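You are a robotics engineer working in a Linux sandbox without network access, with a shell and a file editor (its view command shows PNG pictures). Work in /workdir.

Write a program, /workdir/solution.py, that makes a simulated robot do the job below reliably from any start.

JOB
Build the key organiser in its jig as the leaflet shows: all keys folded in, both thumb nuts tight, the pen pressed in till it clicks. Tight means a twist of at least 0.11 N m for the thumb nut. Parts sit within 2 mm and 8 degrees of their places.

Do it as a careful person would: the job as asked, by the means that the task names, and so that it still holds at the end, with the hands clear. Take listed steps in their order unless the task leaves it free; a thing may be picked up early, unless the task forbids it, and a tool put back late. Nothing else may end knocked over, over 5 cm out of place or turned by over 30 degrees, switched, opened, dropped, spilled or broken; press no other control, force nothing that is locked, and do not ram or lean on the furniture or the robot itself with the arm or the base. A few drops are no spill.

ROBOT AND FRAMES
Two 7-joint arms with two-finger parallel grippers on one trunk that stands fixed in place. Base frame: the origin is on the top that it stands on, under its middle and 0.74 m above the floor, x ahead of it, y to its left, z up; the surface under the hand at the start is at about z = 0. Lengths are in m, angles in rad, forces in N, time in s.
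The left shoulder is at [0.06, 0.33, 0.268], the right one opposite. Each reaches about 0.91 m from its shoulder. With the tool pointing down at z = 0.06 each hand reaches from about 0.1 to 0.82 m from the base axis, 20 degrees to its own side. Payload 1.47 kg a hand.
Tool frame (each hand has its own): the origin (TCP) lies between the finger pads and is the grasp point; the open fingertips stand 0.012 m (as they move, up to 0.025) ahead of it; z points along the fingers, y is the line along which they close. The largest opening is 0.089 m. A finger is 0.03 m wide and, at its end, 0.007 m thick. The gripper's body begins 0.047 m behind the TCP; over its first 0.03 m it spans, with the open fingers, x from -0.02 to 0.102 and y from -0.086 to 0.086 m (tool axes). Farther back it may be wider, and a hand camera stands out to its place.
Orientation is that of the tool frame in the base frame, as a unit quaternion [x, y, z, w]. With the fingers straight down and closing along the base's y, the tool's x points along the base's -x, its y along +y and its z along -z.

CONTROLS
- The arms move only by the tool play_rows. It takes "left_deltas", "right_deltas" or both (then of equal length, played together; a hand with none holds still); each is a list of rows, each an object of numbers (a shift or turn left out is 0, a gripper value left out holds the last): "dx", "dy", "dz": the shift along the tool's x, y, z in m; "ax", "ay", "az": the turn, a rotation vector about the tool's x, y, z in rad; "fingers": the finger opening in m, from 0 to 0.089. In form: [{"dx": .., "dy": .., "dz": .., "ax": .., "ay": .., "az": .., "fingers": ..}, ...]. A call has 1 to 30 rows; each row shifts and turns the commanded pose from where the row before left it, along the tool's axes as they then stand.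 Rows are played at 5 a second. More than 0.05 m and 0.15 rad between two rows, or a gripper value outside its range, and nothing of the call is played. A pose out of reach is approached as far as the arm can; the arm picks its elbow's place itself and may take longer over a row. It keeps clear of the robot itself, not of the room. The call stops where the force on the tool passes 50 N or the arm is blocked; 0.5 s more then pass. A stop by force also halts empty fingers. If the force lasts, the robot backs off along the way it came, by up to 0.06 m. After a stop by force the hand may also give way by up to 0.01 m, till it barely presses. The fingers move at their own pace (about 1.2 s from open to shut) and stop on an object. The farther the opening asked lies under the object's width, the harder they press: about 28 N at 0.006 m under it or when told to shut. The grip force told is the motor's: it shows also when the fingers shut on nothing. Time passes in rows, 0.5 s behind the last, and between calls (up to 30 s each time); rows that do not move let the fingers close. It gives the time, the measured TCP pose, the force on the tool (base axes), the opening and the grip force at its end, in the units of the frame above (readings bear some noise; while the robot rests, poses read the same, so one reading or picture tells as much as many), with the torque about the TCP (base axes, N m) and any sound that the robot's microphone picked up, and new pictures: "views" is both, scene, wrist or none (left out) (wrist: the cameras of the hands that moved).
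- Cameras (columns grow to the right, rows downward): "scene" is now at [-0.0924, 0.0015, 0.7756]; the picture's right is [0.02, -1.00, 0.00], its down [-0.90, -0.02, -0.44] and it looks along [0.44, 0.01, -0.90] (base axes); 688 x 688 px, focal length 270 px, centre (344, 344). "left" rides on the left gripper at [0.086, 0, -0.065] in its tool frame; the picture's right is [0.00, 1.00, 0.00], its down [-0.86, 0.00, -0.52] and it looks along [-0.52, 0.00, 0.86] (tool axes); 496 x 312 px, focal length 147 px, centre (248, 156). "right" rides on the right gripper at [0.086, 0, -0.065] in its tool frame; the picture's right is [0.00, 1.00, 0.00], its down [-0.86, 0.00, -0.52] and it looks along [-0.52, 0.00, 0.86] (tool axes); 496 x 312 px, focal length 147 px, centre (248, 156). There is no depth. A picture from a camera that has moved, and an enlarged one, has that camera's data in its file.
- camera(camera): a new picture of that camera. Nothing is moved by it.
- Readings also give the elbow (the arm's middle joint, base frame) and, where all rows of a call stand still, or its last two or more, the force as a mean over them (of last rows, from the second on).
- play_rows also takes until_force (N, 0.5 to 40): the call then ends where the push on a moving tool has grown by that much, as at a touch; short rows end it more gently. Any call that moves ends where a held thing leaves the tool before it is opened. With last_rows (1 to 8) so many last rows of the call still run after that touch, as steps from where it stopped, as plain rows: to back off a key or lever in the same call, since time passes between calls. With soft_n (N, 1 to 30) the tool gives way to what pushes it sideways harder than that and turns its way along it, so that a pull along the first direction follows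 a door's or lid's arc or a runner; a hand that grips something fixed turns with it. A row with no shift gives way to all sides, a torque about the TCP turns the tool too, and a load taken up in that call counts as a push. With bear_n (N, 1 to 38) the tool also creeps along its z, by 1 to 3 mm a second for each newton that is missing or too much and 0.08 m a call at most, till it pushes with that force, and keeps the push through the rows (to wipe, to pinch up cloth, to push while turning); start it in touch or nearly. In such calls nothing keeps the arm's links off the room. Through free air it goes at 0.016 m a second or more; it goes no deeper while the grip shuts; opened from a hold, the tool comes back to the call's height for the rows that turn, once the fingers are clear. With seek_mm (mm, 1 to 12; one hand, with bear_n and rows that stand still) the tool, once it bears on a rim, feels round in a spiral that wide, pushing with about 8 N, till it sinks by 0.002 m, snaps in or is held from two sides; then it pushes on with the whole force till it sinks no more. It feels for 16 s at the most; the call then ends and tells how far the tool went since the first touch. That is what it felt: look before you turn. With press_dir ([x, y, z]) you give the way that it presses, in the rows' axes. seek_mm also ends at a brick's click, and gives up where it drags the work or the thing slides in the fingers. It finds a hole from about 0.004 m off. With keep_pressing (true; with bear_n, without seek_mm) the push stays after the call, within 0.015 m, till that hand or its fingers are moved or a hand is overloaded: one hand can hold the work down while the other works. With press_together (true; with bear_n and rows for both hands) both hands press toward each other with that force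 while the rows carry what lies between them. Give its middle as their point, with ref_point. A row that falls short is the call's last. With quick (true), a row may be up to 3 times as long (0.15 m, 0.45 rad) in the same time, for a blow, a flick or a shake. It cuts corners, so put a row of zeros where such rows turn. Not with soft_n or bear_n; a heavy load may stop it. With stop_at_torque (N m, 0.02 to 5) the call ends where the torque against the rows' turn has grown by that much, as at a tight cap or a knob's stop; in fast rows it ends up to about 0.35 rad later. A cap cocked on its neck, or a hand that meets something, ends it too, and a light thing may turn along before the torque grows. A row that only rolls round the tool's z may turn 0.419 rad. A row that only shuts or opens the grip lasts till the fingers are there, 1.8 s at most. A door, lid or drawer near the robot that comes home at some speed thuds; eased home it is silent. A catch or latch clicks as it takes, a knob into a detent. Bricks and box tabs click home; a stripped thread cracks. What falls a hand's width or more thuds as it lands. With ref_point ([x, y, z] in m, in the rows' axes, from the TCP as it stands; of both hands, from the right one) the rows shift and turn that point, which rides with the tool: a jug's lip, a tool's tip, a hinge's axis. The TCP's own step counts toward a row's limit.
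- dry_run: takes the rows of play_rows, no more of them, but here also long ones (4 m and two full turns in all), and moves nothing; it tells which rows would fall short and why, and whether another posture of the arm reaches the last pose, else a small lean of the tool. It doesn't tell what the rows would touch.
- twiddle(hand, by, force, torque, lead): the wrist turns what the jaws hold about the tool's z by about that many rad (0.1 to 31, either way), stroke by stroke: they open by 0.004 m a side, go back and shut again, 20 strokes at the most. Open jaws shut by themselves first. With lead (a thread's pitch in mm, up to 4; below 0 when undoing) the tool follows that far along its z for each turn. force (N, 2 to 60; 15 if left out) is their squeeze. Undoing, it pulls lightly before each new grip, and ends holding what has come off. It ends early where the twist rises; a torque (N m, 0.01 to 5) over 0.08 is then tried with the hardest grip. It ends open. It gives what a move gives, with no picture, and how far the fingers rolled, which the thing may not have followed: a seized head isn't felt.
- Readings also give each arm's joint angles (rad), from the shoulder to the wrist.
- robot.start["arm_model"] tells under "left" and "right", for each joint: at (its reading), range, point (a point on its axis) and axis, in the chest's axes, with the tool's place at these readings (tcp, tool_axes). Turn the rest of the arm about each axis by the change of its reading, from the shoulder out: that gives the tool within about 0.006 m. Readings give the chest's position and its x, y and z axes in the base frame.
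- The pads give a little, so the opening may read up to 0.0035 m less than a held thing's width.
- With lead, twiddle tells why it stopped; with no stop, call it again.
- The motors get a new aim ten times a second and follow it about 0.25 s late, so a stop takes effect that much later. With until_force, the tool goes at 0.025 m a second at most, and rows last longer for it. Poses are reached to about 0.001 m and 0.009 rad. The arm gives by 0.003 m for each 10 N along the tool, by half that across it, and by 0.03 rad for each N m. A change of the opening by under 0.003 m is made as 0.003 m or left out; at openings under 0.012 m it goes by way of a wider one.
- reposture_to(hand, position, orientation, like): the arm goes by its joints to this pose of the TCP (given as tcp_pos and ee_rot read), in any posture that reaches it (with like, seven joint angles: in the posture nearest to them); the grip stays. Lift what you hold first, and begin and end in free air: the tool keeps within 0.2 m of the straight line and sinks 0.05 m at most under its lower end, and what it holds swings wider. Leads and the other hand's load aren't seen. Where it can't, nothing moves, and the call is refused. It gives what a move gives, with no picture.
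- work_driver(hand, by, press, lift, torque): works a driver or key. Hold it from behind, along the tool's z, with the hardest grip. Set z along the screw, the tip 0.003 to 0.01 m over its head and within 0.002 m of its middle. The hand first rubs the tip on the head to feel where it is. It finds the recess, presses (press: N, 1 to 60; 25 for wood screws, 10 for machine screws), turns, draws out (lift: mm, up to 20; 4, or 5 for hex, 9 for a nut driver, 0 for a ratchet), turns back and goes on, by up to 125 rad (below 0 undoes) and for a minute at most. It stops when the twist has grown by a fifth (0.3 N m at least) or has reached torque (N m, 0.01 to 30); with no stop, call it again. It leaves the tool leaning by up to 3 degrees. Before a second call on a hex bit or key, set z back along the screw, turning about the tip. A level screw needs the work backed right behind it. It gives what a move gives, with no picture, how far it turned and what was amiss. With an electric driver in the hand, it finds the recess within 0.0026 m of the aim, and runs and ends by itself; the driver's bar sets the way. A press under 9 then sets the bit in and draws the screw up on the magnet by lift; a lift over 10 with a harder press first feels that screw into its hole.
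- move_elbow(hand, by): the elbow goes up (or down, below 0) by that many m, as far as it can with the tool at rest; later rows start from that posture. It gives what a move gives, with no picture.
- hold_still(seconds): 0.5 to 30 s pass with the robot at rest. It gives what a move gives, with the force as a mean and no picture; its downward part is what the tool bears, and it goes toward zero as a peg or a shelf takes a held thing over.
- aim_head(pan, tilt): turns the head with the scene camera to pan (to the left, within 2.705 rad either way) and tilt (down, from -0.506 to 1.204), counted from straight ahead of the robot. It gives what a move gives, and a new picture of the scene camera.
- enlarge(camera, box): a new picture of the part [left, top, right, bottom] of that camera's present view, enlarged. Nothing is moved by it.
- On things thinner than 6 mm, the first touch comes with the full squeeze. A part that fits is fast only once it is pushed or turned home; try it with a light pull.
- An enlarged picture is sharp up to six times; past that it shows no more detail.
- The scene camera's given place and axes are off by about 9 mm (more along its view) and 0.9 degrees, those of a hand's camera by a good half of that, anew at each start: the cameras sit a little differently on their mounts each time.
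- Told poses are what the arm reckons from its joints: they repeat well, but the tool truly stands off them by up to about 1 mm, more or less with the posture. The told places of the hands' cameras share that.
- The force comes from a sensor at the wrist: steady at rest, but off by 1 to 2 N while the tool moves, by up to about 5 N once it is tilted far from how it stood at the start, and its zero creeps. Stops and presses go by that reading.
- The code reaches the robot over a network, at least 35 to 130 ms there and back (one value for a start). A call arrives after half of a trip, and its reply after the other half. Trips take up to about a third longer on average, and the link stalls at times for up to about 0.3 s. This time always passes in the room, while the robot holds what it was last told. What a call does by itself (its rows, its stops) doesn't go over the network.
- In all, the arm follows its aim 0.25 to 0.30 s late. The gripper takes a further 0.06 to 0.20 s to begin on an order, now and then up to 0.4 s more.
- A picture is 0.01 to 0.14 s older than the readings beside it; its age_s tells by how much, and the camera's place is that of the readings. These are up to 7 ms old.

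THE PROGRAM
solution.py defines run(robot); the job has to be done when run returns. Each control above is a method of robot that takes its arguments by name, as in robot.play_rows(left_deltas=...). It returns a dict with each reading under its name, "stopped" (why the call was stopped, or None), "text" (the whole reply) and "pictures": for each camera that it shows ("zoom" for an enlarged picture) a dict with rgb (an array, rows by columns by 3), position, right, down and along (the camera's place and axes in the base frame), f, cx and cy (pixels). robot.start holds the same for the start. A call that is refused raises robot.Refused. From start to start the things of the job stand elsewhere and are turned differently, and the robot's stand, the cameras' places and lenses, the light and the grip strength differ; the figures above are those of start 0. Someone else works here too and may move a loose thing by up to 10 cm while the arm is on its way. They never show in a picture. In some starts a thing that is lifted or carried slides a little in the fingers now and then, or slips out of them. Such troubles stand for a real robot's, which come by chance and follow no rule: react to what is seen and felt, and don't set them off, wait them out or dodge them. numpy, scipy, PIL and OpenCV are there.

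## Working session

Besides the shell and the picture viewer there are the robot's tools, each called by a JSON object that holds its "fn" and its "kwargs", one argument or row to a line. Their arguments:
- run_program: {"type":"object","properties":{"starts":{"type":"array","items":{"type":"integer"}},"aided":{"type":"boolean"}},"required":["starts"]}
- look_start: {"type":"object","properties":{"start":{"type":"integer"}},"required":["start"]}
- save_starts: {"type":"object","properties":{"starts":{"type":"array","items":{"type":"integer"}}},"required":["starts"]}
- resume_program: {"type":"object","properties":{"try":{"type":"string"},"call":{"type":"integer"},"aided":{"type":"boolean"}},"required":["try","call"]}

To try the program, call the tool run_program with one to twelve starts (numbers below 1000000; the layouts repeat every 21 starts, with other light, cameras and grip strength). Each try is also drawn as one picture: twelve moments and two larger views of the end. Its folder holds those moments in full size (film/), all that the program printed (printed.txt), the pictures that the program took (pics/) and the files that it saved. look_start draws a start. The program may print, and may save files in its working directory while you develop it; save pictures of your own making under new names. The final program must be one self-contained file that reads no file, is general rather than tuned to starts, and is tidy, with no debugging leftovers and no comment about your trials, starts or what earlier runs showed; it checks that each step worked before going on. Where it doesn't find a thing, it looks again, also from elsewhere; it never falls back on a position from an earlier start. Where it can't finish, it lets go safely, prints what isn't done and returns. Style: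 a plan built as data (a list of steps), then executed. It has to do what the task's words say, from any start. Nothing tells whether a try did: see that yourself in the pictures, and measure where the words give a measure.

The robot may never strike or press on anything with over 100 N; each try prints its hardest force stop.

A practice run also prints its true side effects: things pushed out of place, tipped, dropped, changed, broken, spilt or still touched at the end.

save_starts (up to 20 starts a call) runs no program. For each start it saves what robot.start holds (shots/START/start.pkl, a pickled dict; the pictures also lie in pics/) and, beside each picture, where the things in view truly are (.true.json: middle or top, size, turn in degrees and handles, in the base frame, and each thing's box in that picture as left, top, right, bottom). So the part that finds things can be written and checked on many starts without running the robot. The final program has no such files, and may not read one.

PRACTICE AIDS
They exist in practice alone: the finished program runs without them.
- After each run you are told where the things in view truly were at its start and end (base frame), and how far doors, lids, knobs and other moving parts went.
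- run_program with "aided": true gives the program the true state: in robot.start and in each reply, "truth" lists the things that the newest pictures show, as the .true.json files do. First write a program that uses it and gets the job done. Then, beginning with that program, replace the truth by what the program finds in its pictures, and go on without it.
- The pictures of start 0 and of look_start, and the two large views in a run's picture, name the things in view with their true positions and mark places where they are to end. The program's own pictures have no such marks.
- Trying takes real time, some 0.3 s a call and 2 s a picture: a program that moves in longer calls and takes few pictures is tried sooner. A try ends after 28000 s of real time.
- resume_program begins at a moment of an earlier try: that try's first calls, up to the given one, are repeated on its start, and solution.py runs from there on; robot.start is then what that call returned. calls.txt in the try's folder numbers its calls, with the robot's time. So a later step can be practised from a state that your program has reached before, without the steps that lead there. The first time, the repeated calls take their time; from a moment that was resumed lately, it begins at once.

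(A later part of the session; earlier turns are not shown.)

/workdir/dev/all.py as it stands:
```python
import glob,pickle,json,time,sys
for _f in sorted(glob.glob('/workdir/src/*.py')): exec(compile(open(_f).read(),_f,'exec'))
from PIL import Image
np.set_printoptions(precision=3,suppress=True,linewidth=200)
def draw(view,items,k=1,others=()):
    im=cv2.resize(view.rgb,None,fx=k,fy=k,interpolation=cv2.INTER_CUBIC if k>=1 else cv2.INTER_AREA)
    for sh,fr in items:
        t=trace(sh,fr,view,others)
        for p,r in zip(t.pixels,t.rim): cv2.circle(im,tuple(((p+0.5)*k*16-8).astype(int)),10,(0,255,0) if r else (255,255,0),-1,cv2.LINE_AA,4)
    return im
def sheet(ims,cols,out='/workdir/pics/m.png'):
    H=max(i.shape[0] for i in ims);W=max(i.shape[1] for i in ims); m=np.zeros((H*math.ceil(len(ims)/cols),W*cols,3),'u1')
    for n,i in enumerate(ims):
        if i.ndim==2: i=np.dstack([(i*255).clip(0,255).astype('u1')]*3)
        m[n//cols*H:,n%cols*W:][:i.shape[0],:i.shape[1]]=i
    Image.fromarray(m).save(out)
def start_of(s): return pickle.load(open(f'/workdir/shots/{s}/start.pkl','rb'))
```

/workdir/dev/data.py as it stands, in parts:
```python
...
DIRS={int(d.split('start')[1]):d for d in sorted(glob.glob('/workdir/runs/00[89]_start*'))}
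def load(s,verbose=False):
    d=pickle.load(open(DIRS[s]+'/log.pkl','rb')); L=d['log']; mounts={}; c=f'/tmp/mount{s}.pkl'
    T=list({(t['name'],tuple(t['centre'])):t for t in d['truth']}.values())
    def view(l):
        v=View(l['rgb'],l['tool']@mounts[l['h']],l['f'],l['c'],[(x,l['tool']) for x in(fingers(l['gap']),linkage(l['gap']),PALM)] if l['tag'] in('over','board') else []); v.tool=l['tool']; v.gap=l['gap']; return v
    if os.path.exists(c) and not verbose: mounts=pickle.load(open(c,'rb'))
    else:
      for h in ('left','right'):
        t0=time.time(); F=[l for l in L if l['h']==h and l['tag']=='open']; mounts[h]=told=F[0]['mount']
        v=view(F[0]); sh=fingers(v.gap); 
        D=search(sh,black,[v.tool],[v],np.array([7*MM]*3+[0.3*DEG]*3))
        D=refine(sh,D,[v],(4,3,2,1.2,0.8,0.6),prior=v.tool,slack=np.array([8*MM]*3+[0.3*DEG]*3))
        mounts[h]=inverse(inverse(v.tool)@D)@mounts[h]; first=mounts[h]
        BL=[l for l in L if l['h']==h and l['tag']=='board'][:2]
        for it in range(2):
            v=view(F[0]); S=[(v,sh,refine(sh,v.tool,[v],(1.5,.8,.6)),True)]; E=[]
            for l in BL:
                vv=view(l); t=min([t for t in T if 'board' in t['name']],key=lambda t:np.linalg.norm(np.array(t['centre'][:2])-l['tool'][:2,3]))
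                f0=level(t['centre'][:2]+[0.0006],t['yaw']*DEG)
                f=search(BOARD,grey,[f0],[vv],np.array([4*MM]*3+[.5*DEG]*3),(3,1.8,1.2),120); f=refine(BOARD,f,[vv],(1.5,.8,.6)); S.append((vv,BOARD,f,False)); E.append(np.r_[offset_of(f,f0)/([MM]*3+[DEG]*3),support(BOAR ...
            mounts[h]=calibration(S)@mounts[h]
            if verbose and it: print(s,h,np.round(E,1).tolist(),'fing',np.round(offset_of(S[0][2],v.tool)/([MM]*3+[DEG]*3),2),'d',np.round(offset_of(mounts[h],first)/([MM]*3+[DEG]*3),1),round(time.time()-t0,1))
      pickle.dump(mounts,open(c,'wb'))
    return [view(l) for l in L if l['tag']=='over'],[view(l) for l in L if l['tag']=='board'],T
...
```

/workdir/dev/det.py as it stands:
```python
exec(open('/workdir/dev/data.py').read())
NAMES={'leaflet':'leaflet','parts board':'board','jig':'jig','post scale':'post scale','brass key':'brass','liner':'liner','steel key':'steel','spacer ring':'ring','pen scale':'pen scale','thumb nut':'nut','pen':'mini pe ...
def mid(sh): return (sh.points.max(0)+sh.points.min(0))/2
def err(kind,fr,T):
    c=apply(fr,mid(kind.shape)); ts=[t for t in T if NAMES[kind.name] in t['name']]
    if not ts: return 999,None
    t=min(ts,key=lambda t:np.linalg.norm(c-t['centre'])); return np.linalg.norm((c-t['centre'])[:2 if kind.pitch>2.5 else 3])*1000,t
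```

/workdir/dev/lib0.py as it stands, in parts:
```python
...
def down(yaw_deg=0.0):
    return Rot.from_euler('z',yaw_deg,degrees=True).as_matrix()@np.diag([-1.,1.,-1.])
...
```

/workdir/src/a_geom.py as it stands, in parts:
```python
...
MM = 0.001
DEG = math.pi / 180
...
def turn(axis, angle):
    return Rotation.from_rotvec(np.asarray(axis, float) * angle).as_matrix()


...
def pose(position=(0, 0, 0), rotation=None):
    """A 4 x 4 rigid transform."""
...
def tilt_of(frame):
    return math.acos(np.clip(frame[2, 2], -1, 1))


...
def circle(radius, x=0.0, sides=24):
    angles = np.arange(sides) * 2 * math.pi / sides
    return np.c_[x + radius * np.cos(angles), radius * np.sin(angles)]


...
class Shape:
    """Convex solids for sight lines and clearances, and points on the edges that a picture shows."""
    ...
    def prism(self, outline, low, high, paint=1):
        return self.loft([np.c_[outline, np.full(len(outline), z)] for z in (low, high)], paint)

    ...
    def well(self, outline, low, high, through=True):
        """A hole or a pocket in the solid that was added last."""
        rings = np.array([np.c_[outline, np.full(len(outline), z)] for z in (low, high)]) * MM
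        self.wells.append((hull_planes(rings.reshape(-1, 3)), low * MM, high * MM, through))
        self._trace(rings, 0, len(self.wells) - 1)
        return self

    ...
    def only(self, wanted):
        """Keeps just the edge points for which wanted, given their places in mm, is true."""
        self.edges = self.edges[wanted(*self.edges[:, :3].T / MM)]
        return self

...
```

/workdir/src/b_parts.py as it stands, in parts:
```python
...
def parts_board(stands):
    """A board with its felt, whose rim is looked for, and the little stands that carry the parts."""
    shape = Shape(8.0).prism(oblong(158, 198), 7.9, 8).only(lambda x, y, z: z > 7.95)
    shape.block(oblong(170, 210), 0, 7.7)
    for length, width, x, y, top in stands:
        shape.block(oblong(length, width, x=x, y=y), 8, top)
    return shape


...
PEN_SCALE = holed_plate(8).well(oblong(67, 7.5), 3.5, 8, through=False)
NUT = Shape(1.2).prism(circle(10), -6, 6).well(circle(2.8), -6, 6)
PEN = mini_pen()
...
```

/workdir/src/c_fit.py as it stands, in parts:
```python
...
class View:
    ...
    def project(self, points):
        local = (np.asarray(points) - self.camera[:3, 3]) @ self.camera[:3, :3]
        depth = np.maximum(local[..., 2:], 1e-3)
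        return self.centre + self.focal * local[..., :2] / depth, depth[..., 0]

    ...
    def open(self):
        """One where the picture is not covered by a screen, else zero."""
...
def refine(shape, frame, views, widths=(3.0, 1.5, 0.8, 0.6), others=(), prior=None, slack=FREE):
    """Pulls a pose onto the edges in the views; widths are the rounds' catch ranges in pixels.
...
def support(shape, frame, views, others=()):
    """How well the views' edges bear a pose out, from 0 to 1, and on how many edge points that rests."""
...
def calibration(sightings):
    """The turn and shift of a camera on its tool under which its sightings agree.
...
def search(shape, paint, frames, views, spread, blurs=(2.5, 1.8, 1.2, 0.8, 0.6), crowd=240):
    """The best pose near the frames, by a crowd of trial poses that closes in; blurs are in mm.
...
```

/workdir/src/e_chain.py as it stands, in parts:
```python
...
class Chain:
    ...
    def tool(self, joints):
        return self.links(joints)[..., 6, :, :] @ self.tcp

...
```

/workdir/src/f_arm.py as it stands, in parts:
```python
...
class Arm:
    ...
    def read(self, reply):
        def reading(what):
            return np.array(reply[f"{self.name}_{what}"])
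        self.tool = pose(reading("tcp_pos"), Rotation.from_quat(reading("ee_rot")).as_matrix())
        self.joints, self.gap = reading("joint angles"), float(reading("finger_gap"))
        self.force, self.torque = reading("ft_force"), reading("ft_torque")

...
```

```bash
cd /workdir; export OMP_NUM_THREADS=1; rm -f /tmp/mount*.pkl
sed -i 's/oblong(158, 198), 7.9, 8/oblong(157.4, 197.6), 7.9, 8/' src/b_parts.py
python3 - <<'E'
p='dev/data.py'; t=open(p).read()
t=t.replace("BL=[l for l in L if l['h']==h and l['tag']=='board'][:2]","BB=[l for l in L if l['tag']=='board']; BL=max(([l for l in P if l['h']==h] for P in (BB[:2],BB[2:])),key=len)")
open(p,'w').write(t)
E
python3 dev/data.py 0 2 6 8 9 11 > /tmp/o1 & python3 dev/data.py 12 13 14 16 17 19 > /tmp/o2; wait; cat /tmp/o1 /tmp/o2 | cut -c1-150 | head -12
python3 /tmp/a.py 0 2 > /tmp/o1 & python3 /tmp/a.py 11 14 > /tmp/o2; wait; cat /tmp/o1 /tmp/o2
```

```text
0 left [[1.0, 0.6, -0.2, 0.1, -0.2, -0.1, 0.9], [1.1, 0.7, 0.3, -0.2, -0.4, -0.1, 0.9]] fing [ 0.08 -0.06 -0.01  0.23 -0.64  0.14] d [-0.4  0.  -0.6 -
0 right [[0.1, 0.2, -0.2, 0.1, 0.2, -0.0, 0.9]] fing [ 0.02 -0.    0.01  0.03 -0.14  0.  ] d [ 0.4 -0.2  0.5 -0.1 -0.3 -0.1] 0.6
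2 left [[-0.5, 0.7, -0.3, 0.1, -0.0, 0.2, 0.9], [-0.4, 0.6, 0.1, 0.1, -0.1, 0.2, 0.9]] fing [ 0.06 -0.01  0.   -0.07 -0.45  0.05] d [ 0.2  0.8  0.4  0
2 right [[0.9, -0.8, -0.9, -0.1, -0.1, 0.4, 0.9]] fing [ 0.03 -0.02  0.04  0.03 -0.29  0.06] d [ 0.4  0.3  0.7  0.1 -0.4  0.1] 0.5
6 left [[0.2, -0.9, 0.1, 0.0, -0.0, 0.0, 0.8]] fing [ 0.03  0.02 -0.01 -0.06 -0.21 -0.07] d [-0.5 -0.5 -0.8 -0.1  0.6 -0.2] 0.6
6 right [[-0.6, -0.6, -0.5, -0.1, -0.0, 0.5, 0.9], [-0.5, -0.5, -0.9, 0.1, 0.1, 0.5, 0.9]] fing [-0.02 -0.03  0.06  0.2   0.06  0.07] d [ 0.  -0.5 -0.
8 left [[-0.6, -0.4, -0.7, 0.2, 0.5, -0.0, 0.8], [-0.7, -0.5, -0.0, 0.1, -0.0, -0.1, 0.9]] fing [ 0.01  0.04  0.03 -0.2  -0.17 -0.08] d [-0.1  0.6 -0.
8 right [[0.1, -0.6, -0.1, 0.0, 0.2, -0.0, 0.9]] fing [ 0.05 -0.04  0.    0.11 -0.44  0.12] d [-0.3  0.7 -0.2  0.2  0.2  0.2] 0.6
9 left [[0.4, -0.3, -0.5, 0.1, -0.0, -0.4, 0.9], [0.4, -0.4, -0.1, 0.0, -0.2, -0.3, 0.9]] fing [ 0.01  0.02  0.02 -0.09 -0.14 -0.06] d [ 0.1 -0.1  0.1
9 right [[-0.1, -0.7, -0.6, -0.1, 0.1, -0.2, 0.9], [-0.1, -0.7, -0.4, -0.1, -0.1, -0.2, 0.9]] fing [ 0.02  0.02  0.03 -0.12 -0.25 -0.05] d [ 0.   0.4 
11 left [[-0.1, 0.0, -0.3, -0.0, 0.1, 0.1, 0.9], [-0.1, 0.0, 0.3, -0.2, 0.0, 0.1, 0.9]] fing [ 0.06  0.01 -0.01 -0.01 -0.39 -0.04] d [ 0.4 -0.4  0.5 -
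11 right [[-0.0, 1.4, -0.5, 0.4, 0.2, 0.5, 0.9]] fing [ 0.11  0.05  0.02 -0.16 -0.88 -0.15] d [-0.5 -1.1 -0.7 -0.4  0.5 -0.4] 0.6
0 post sc 1.1+1.1s 0.90/0.95/0.71/0.83[1,17|18] 0.51/0.24/0.34/0.10 0.49/0.31/0.28/0.52 0.46/0.27/0.32/0.00
0 brass k 1.1+1.3s 1.17/1.14/0.80/0.86[2,2|0] 1.13/1.01/0.79/0.73[2,4|0] 0.75/0.74/0.41/0.34 0.71/0.80/0.40/0.53
0 liner 1.0+1.0s 1.26/1.24/0.71/0.82[1,2|0] 0.59/0.66/0.80/0.00 0.54/0.48/0.47/0.00 0.51/0.48/0.47/0.00
0 spacer  0.3+0.7s 1.26/1.25/0.80/1.00[2,4|0] 1.19/1.18/0.80/1.00[1,4|0] 0.66/0.72/0.36/0.32 0.65/0.54/0.28/0.61
0 steel k 1.2+1.2s 1.16/1.21/0.88/0.88[1,1|0] 1.15/1.18/0.87/0.89[1,3|0] 0.73/0.64/0.56/0.22 0.65/0.35/0.37/0.70
0 pen sca 1.0+1.0s 1.36/1.29/0.75/0.97[1,1|0] 0.57/0.52/0.44/0.61 0.56/0.35/0.29/0.51 0.46/0.42/0.46/0.00
0 thumb n 0.5+0.6s 1.27/0.84/0.38/0.73[3,64|21] 1.16/0.77/0.62/0.59[1,126|52] 0.65/0.60/0.44/0.55 0.65/0.48/0.35/0.67
0 pen 1.3+0.8s 1.06/0.80/0.75/0.77[2,5|0] 1.03/0.79/0.78/0.80[1,5|0] 0.80/0.44/0.48/0.00 0.80/0.45/0.49/0.00
2 post sc 1.0+0.9s 0.74/0.88/0.77/0.82[1,32|33] 0.55/0.33/0.35/0.00 0.47/0.25/0.30/0.00 0.46/0.23/0.31/0.14
2 brass k 1.1+1.4s 1.07/1.11/0.82/0.51[2,1|0] 0.67/0.57/0.40/0.16 0.66/0.58/0.36/0.14 0.63/0.55/0.39/0.14
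2 liner 1.2+1.2s 1.36/1.45/0.81/1.00[1,0|0] 0.59/0.60/0.65/0.00 0.43/0.49/0.47/0.00 0.43/0.40/0.36/0.00
2 spacer  0.3+0.8s 1.36/1.39/0.80/0.85[1,3|0] 0.63/0.76/0.58/0.44 0.53/0.41/0.30/0.47 0.51/0.56/0.36/0.05
2 steel k 1.2+0.9s 1.24/1.30/0.74/0.98[2,1|0] 1.22/1.29/0.73/0.99[2,2|0] 0.97/0.86/0.57/0.62
2 pen sca 0.9+1.2s 1.35/1.28/0.66/0.98[1,1|0] 0.73/0.59/0.35/0.58 0.56/0.60/0.35/0.64 0.56/0.37/0.23/0.40
2 thumb n 0.6+0.6s 1.33/0.82/0.39/0.60[2,45|21] 1.27/0.87/0.43/0.64[4,35|19] 0.72/0.65/0.41/0.67 0.66/0.46/0.39/0.00
2 pen 1.3+0.9s 1.02/0.96/0.75/0.95[2,89|90] 1.00/0.92/0.65/0.90[2,87|90] 0.86/0.64/0.47/0.38 0.85/0.79/0.49/0.18
11 post sc 1.1+1.1s 0.77/0.99/0.66/0.99[2,16|16] 0.61/0.99/0.66/0.99[2,16|16] 0.55/0.26/0.34/0.01 0.53/0.24/0.35/0.02
11 brass k 1.0+1.3s 0.83/0.80/0.65/0.41[2,2|0] 0.79/0.71/0.55/0.29[1,20|14] 0.67/0.74/0.32/0.33 0.67/0.71/0.39/0.32
11 liner 1.0+1.0s 1.33/1.45/0.89/1.00[1,3|0] 0.75/0.82/0.79/0.00 0.48/0.40/0.39/0.00 0.48/0.40/0.39/0.00
11 spacer  0.3+0.8s 1.39/1.40/0.81/1.00[1,9|0] 1.36/1.37/0.85/1.00[1,4|0] 0.64/0.52/0.33/0.87 0.64/0.50/0.42/0.22
11 steel k 1.3+1.2s 1.20/1.28/0.69/0.96[1,4|0] 1.17/1.28/0.73/0.95[2,1|0] 0.90/0.82/0.42/0.48 0.85/0.80/0.38/0.52
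11 pen sca 1.0+1.3s 1.29/1.17/0.63/1.00[4,2|0] 0.62/0.61/0.38/0.77 0.57/0.35/0.26/0.55 0.53/0.43/0.33/0.08
11 thumb n 0.7+0.7s 1.23/0.87/0.41/0.82[3,38|21] 1.08/0.75/0.71/0.53[4,3|0] 0.68/0.46/0.35/0.00 0.67/0.51/0.36/0.00
11 pen 1.5+1.1s 0.93/0.69/0.57/0.79[4,116|124] 0.84/0.62/0.58/0.03 0.83/0.62/0.57/0.06 0.81/0.63/0.59/0.02
14 post sc 1.1+1.2s 0.92/0.87/0.61/0.93[1,0|0] 0.60/0.36/0.26/0.64 0.47/0.19/0.32/0.00 0.47/0.20/0.30/0.00
14 brass k 1.3+1.8s 0.92/0.82/0.66/0.57[2,3|0] 0.74/0.74/0.64/0.51[1,3|0] 0.71/0.63/0.36/0.36 0.67/0.62/0.37/0.35
14 liner 1.2+0.7s 1.21/1.29/0.81/0.85[0,1|0] 0.64/0.67/0.50/0.00 0.64/0.55/0.33/0.27
14 spacer  0.3+0.7s 1.36/1.39/0.82/1.00[1,8|0] 1.31/1.37/0.86/1.00[1,2|0] 0.70/0.50/0.43/0.14 0.69/0.63/0.29/0.80
14 steel k 1.1+1.2s 1.24/1.17/0.83/0.69[2,1|0] 1.23/1.17/0.84/0.70[2,1|0] 0.80/0.59/0.44/0.12 0.80/0.61/0.48/0.12
14 pen sca 0.9+1.2s 1.36/1.26/0.76/0.93[1,1|0] 0.62/0.32/0.27/0.26 0.58/0.50/0.42/0.54 0.48/0.38/0.34/0.00
14 thumb n 0.5+0.7s 1.41/0.90/0.57/0.59[1,7|0] 1.05/0.73/0.61/0.98[0,15|0] 0.69/0.51/0.41/0.60 0.68/0.46/0.35/0.71
14 pen 1.4+1.1s 1.09/1.00/0.58/0.93[10,15|177] 1.07/0.99/0.58/0.87[11,16|177] 0.84/0.44/0.57/0.02 0.83/0.44/0.56/0.02
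```

```bash
cd /workdir; export OMP_NUM_THREADS=1
cat > /tmp/b.py <<'E'
exec(open('/workdir/dev/det.py').read())
ims=[]
for s in map(int,sys.argv[1:]):
    O,B,T=load(s)
    for t in [t for t in T if 'nut' in t['name']][:2]:
        c=np.array(t['centre']); V=sorted(B,key=lambda v:np.linalg.norm(v.tool[:2,3]-c[:2]))[:2]
        fr=search(NUT,black,[pose(c,r) for r in A_NUT.attitudes],V,np.array([2*MM]*3+[10*DEG]*3)); fr=refine(NUT,fr,V,(1.5,.8,.6))
        print(s,t['tilt'],round(tilt_of(fr)/DEG),(fr[:3,3]-c)*1000)
        for v in V:
            p=v.project(c)[0].astype(int); k=3; r=26
            im=draw(v,[(NUT,fr)],k); raw=cv2.resize((255*(v.rgb/255.)**0.6).astype('u1'),None,fx=k,fy=k,interpolation=cv2.INTER_CUBIC)
            for i in (raw,im): ims.append(i[max(p[1]-r,0)*k:(p[1]+r)*k,max(p[0]-r,0)*k:(p[0]+r)*k])
sheet(ims,8)
E
python3 /tmp/b.py 0 2 11 14
```

```text
0 21 39 [ 0.657 -0.644  1.723]
0 52 54 [ 0.304 -0.272 -0.905]
2 19 38 [ 2.103 -0.97   4.79 ]
2 21 29 [ 1.668  1.267 -0.524]
11 0 41 [0.305 0.022 0.899]
11 21 38 [ 1.521 -0.795 -1.897]
14 0 15 [ 0.257 -0.382 -0.15 ]
14 0 8 [ 0.176 -0.699  0.516]
```

View /workdir/pics/m.png

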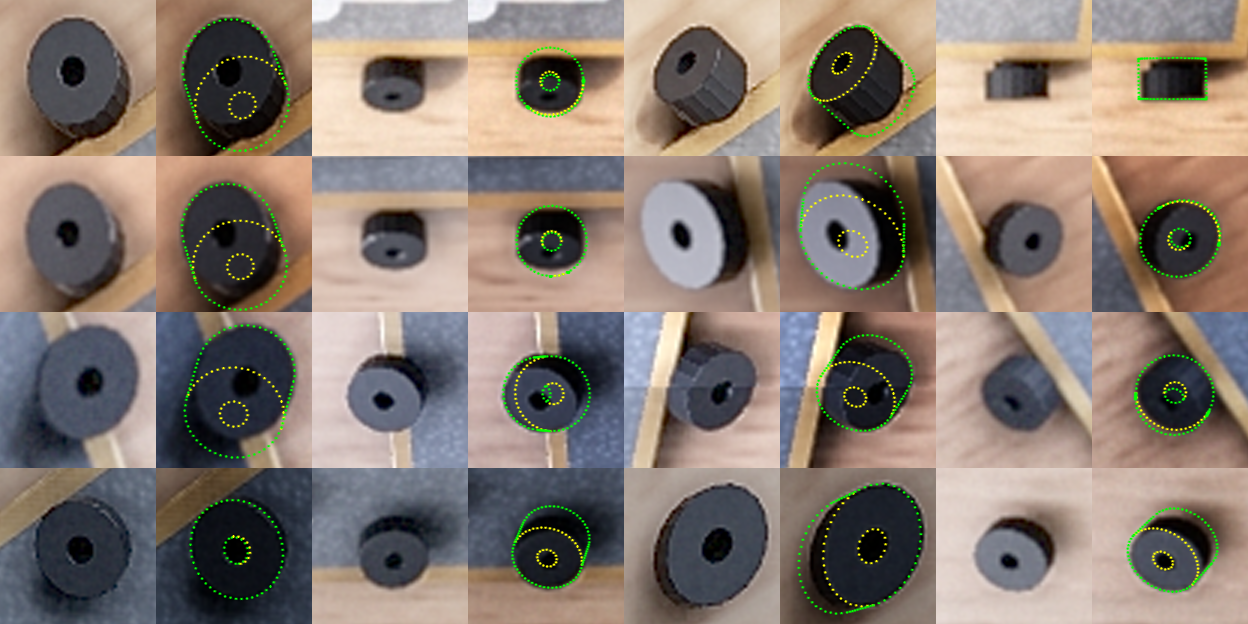

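```bash
cd /workdir; export OMP_NUM_THREADS=1
cat > /tmp/b.py <<'E'
exec(open('/workdir/dev/det.py').read())
def nut(R,rc,hc,rh): return Shape(1.2).prism(circle(rc),-6,-6+hc).only(lambda x,y,z:z<-6+hc-0.01).prism(circle(R),-6+hc,6).well(circle(rh),-6,6,through=False)
cases=[]
for s in DIRS:
    O,B,T=load(s)
    for t in [t for t in T if 'nut' in t['name']][:2]:
        c=np.array(t['centre']); V=sorted(B,key=lambda v:np.linalg.norm(v.tool[:2,3]-c[:2]))[:2]
        sh=nut(10,7.6,3.3,2.6)
        F=[refine(sh,search(sh,black,[pose(c,turn(Z,a*DEG)@turn(X,t['tilt']*DEG))],V,np.array([1.5*MM]*3+[3*DEG]*3),crowd=40),V,(1.5,.8,.6)) for a in range(0,360,45 if t['tilt'] else 360)]
        fr=max(F,key=lambda f:support(sh,f,V)[0]); cases.append((s,t,V,fr)); print(s,t['tilt'],round(tilt_of(fr)/DEG),np.round((fr[:3,3]-c)*1000,1),round(support(sh,fr,V)[0],2),end=' | ')
print()
def sc(p):
    sh=nut(*p); return np.mean([support(sh,refine(sh,fr,V,(.8,.6)),V)[0] for s,t,V,fr in cases if t['tilt']>40]),np.mean([support(sh,refine(sh,fr,V,(.8,.6)),V)[0] for s,t,V,fr in cases])
for p in [(10,7.6,3.3,2.6),(9.8,7.6,3.3,2.6),(10,7,3.3,2.6),(10,7,4,2.6),(10,7.6,4,2.6),(10,8,3,2.6),(10,7.6,3,2.6),(10,7,3,2.6),(10,7.6,3.3,2.3),(10,7.6,3.3,2.9)]: print(p,np.round(sc(p),3))
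ims=[]
for s,t,V,fr in [c for c in cases if c[1]['tilt']>40][:6]:
    for v in V:
        p=v.project(fr[:3,3])[0].astype(int); k=3; r=26
        im=draw(v,[(nut(10,7.6,3.3,2.6),fr)],k); raw=cv2.resize((255*(v.rgb/255.)**0.6).astype('u1'),None,fx=k,fy=k,interpolation=cv2.INTER_CUBIC)
        for i in (raw,im): ims.append(i[max(p[1]-r,0)*k:(p[1]+r)*k,max(p[0]-r,0)*k:(p[0]+r)*k])
sheet(ims,8)
E
python3 /tmp/b.py
```

```text
0 21 23 [ 0.2 -0.3 -1. ] 0.71 | 0 52 53 [ 0.2 -0.2 -0.7] 0.69 | 17 0 1 [ 0.3 -0.1  1.9] 0.83 | 17 50 51 [-0.7 -1.2  1.9] 0.74 | 11 0 1 [-0.9  1.5 -3.4] 0.84 | 11 21 21 [ 1.1 -0.5 -2.9] 0.51 | 12 0 4 [-1.  -1.4 -3.8] 0.8 | 12 21 25 [-0.4 -1.5 -3.9] 0.72 | 13 90 88 [-1.2  0.7 -1.8] 0.72 | 13 0 3 [-0.2 -0.  -1.1] 0.82 | 14 0 4 [0.4 0.6 0.4] 0.64 | 14 0 2 [ 0.2 -0.2  0.8] 0.67 | 16 0 2 [-0.  -0.7 -1.3] 0.77 | 16 52 52 [-0.1  0.1 -1.4] 0.71 | 19 20 24 [-0.2  0.2  1.3] 0.62 | 19 0 5 [ 0.7 -0.7  0.4] 0.72 | 2 19 21 [ 1.2 -1.2  0.3] 0.64 | 2 21 20 [0.6 0.3 0.2] 0.7 | 6 0 3 [-0.2  0.1 -0.4] 0.67 | 6 90 90 [-0.9 -3.2 -1.8] 0.56 | 8 0 2 [-1.1  0.4  2. ] 0.79 | 8 90 87 [-1.1 -1.1  0.9] 0.72 | 9 0 2 [-0.3 -0.8 -0.1] 0.83 | 9 0 3 [-0.1 -0.5 -0.1] 0.82 | 
(10, 7.6, 3.3, 2.6) [0.696 0.72 ]
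(9.8, 7.6, 3.3, 2.6) [0.718 0.748]
(10, 7, 3.3, 2.6) [0.724 0.728]
(10, 7, 4, 2.6) [0.69  0.733]
(10, 7.6, 4, 2.6) [0.653 0.723]
(10, 8, 3, 2.6) [0.667 0.702]
(10, 7.6, 3, 2.6) [0.685 0.707]
(10, 7, 3, 2.6) [0.718 0.717]
(10, 7.6, 3.3, 2.3) [0.693 0.717]
(10, 7.6, 3.3, 2.9) [0.691 0.703]
```

View /workdir/pics/m.png

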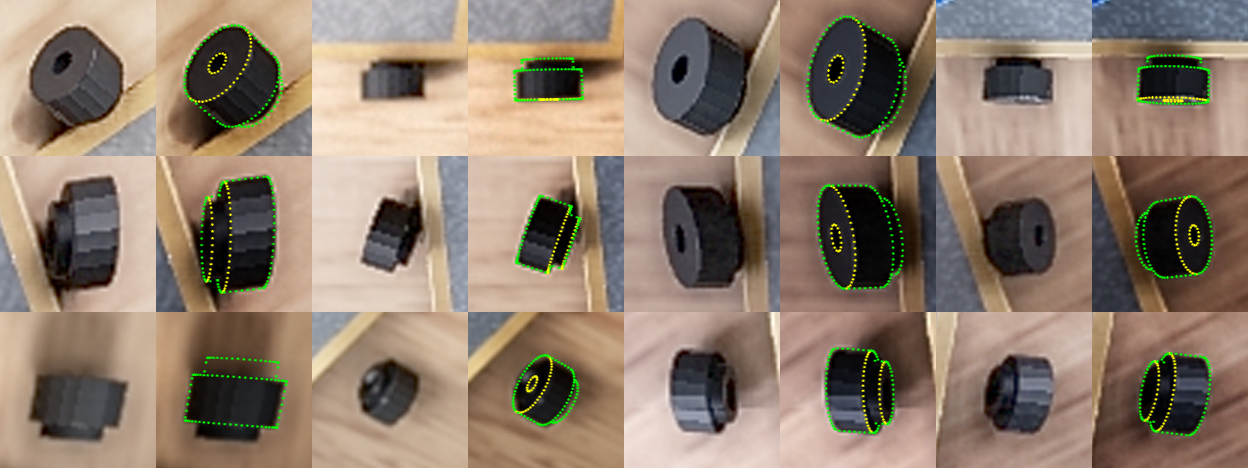

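```bash
cd /workdir; export OMP_NUM_THREADS=1
python3 - <<'E'
p='src/b_parts.py'; t=open(p).read()
t=t.replace("NUT = Shape(1.2).prism(circle(10), -6, 6).well(circle(2.8), -6, 6)","NUT = (Shape(1.2).prism(circle(7), -6, -2.1).only(lambda x, y, z: z < -2.2)\n       .prism(circle(9.8), -2.1, 6).well(circle(2.6), -6, 6, through=False))")
open(p,'w').write(t)
E
python3 - <<'E'
import json,glob,math,numpy as np
for s in range(20):
    T={}
    for f in sorted(glob.glob(f'shots/{s}/pics/*.true.json')):
        for t in json.load(open(f))['things']: T[(t['name'],tuple(t['centre']))]=t
    T=list(T.values()); B=sorted([t for t in T if 'board' in t['name']],key=lambda t:t['centre'][1]); o=f'{s:2d} '
    b=B[0]; a=math.radians(b['yaw']); R=np.array([[math.cos(a),math.sin(a)],[-math.sin(a),math.cos(a)]])
    for t in T:
        if t['name'] in('mini pen','thumb nut'):
            l=R@(np.array(t['centre'][:2])-b['centre'][:2])*1000
            o+=f"{t['name'][-3:]}({l[0]:.0f},{l[1]:.0f},{t['centre'][2]*1000:.0f}) y{t['yaw']-b['yaw']:.0f} t{t['tilt']} {t['foot_top_z'] if 'pen' in t['name'] else ''} | "
    print(o,b['centre'][:2])
E
```

```text
 0 nut(-20,-113,8) y-74 t21  | nut(62,-111,10) y270 t52  | pen(-1,20,15) y0 t0 [0.008, 0.021] |  [0.31, -0.21]
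 1 nut(430,-13,14) y8 t0  | pen(610,22,3) y101 t90 [0.0, 0.006] |  [0.349, 0.048]
 2 nut(-7,-114,8) y160 t19  | nut(-93,77,8) y-10 t21  | pen(51,-17,11) y-21 t90 [0.008, 0.014] |  [0.312, -0.226]
 3 nut(582,-66,14) y190 t0  | nut(643,-38,10) y82 t90  | pen(539,20,15) y0 t0 [0.008, 0.021] |  [0.31, 0.13]
 4 nut(84,-43,14) y53 t0  | nut(30,-113,8) y74 t21  | pen(10,115,3) y175 t90 [0.0, 0.006] |  [0.31, -0.21]
 5 nut(22,-114,8) y-39 t23  | nut(78,-0,14) y-27 t0  | pen(-1,20,15) y0 t0 [0.008, 0.021] |  [0.26, -0.36]
 6 nut(98,149,6) y51 t0  | pen(42,1,11) y1 t90 [0.008, 0.014] |  [0.235, -0.33]
 7 nut(48,-30,14) y0 t0  | nut(68,-81,14) y201 t0  | pen(97,-12,7) y266 t0 [0.0, 0.013] |  [0.29, -0.368]
 8 nut(68,12,14) y176 t0  | nut(-103,13,10) y266 t90  | pen(-2,20,15) y0 t0 [0.008, 0.021] |  [0.324, -0.249]
 9 nut(15,123,6) y167 t0  | nut(68,-1,14) y133 t0  | pen(94,88,6) y263 t49 [-0.001, 0.012] |  [0.297, -0.215]
10 nut(60,24,14) y101 t0  | nut(-81,27,14) y137 t0  | pen(52,-57,11) y215 t90 [0.008, 0.014] |  [0.362, -0.272]
11 nut(-82,-59,14) y142 t0  | nut(93,13,8) y196 t21  | pen(-94,25,8) y184 t124 [-0.005, 0.02] |  [0.25, -0.26]
12 nut(77,-22,14) y119 t0  | nut(93,61,8) y200 t21  | pen(-84,19,11) y33 t90 [0.008, 0.014] |  [0.301, -0.209]
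13 nut(-92,-61,10) y251 t90  | nut(49,-76,14) y0 t0  | pen(60,-21,11) y139 t90 [0.008, 0.014] |  [0.3, -0.224]
14 nut(23,-88,14) y268 t0  | nut(-136,-60,6) y-89 t0  | pen(101,104,7) y52 t177 [-0.001, 0.015] |  [0.312, -0.26]
15 nut(72,-3,14) y41 t0  | nut(75,-114,8) y36 t21  | pen(-1,20,15) y0 t0 [0.008, 0.021] |  [0.31, -0.21]
16 nut(98,107,6) y157 t0  | nut(-92,78,10) y68 t52  | pen(78,-43,11) y194 t90 [0.008, 0.014] |  [0.355, -0.149]
17 nut(40,-55,14) y130 t0  | nut(-92,48,9) y-42 t50  | pen(-2,21,15) y0 t0 [0.008, 0.021] |  [0.352, -0.483]
18 nut(24,-79,14) y-85 t0  | nut(94,-31,8) y158 t21  | pen(-64,-123,3) y173 t90 [0.0, 0.006] |  [0.36, -0.16]
19 nut(92,110,8) y90 t20  | nut(39,-97,14) y159 t0  | pen(-90,60,9) y102 t61 [-0.001, 0.019] |  [0.36, -0.26]
```

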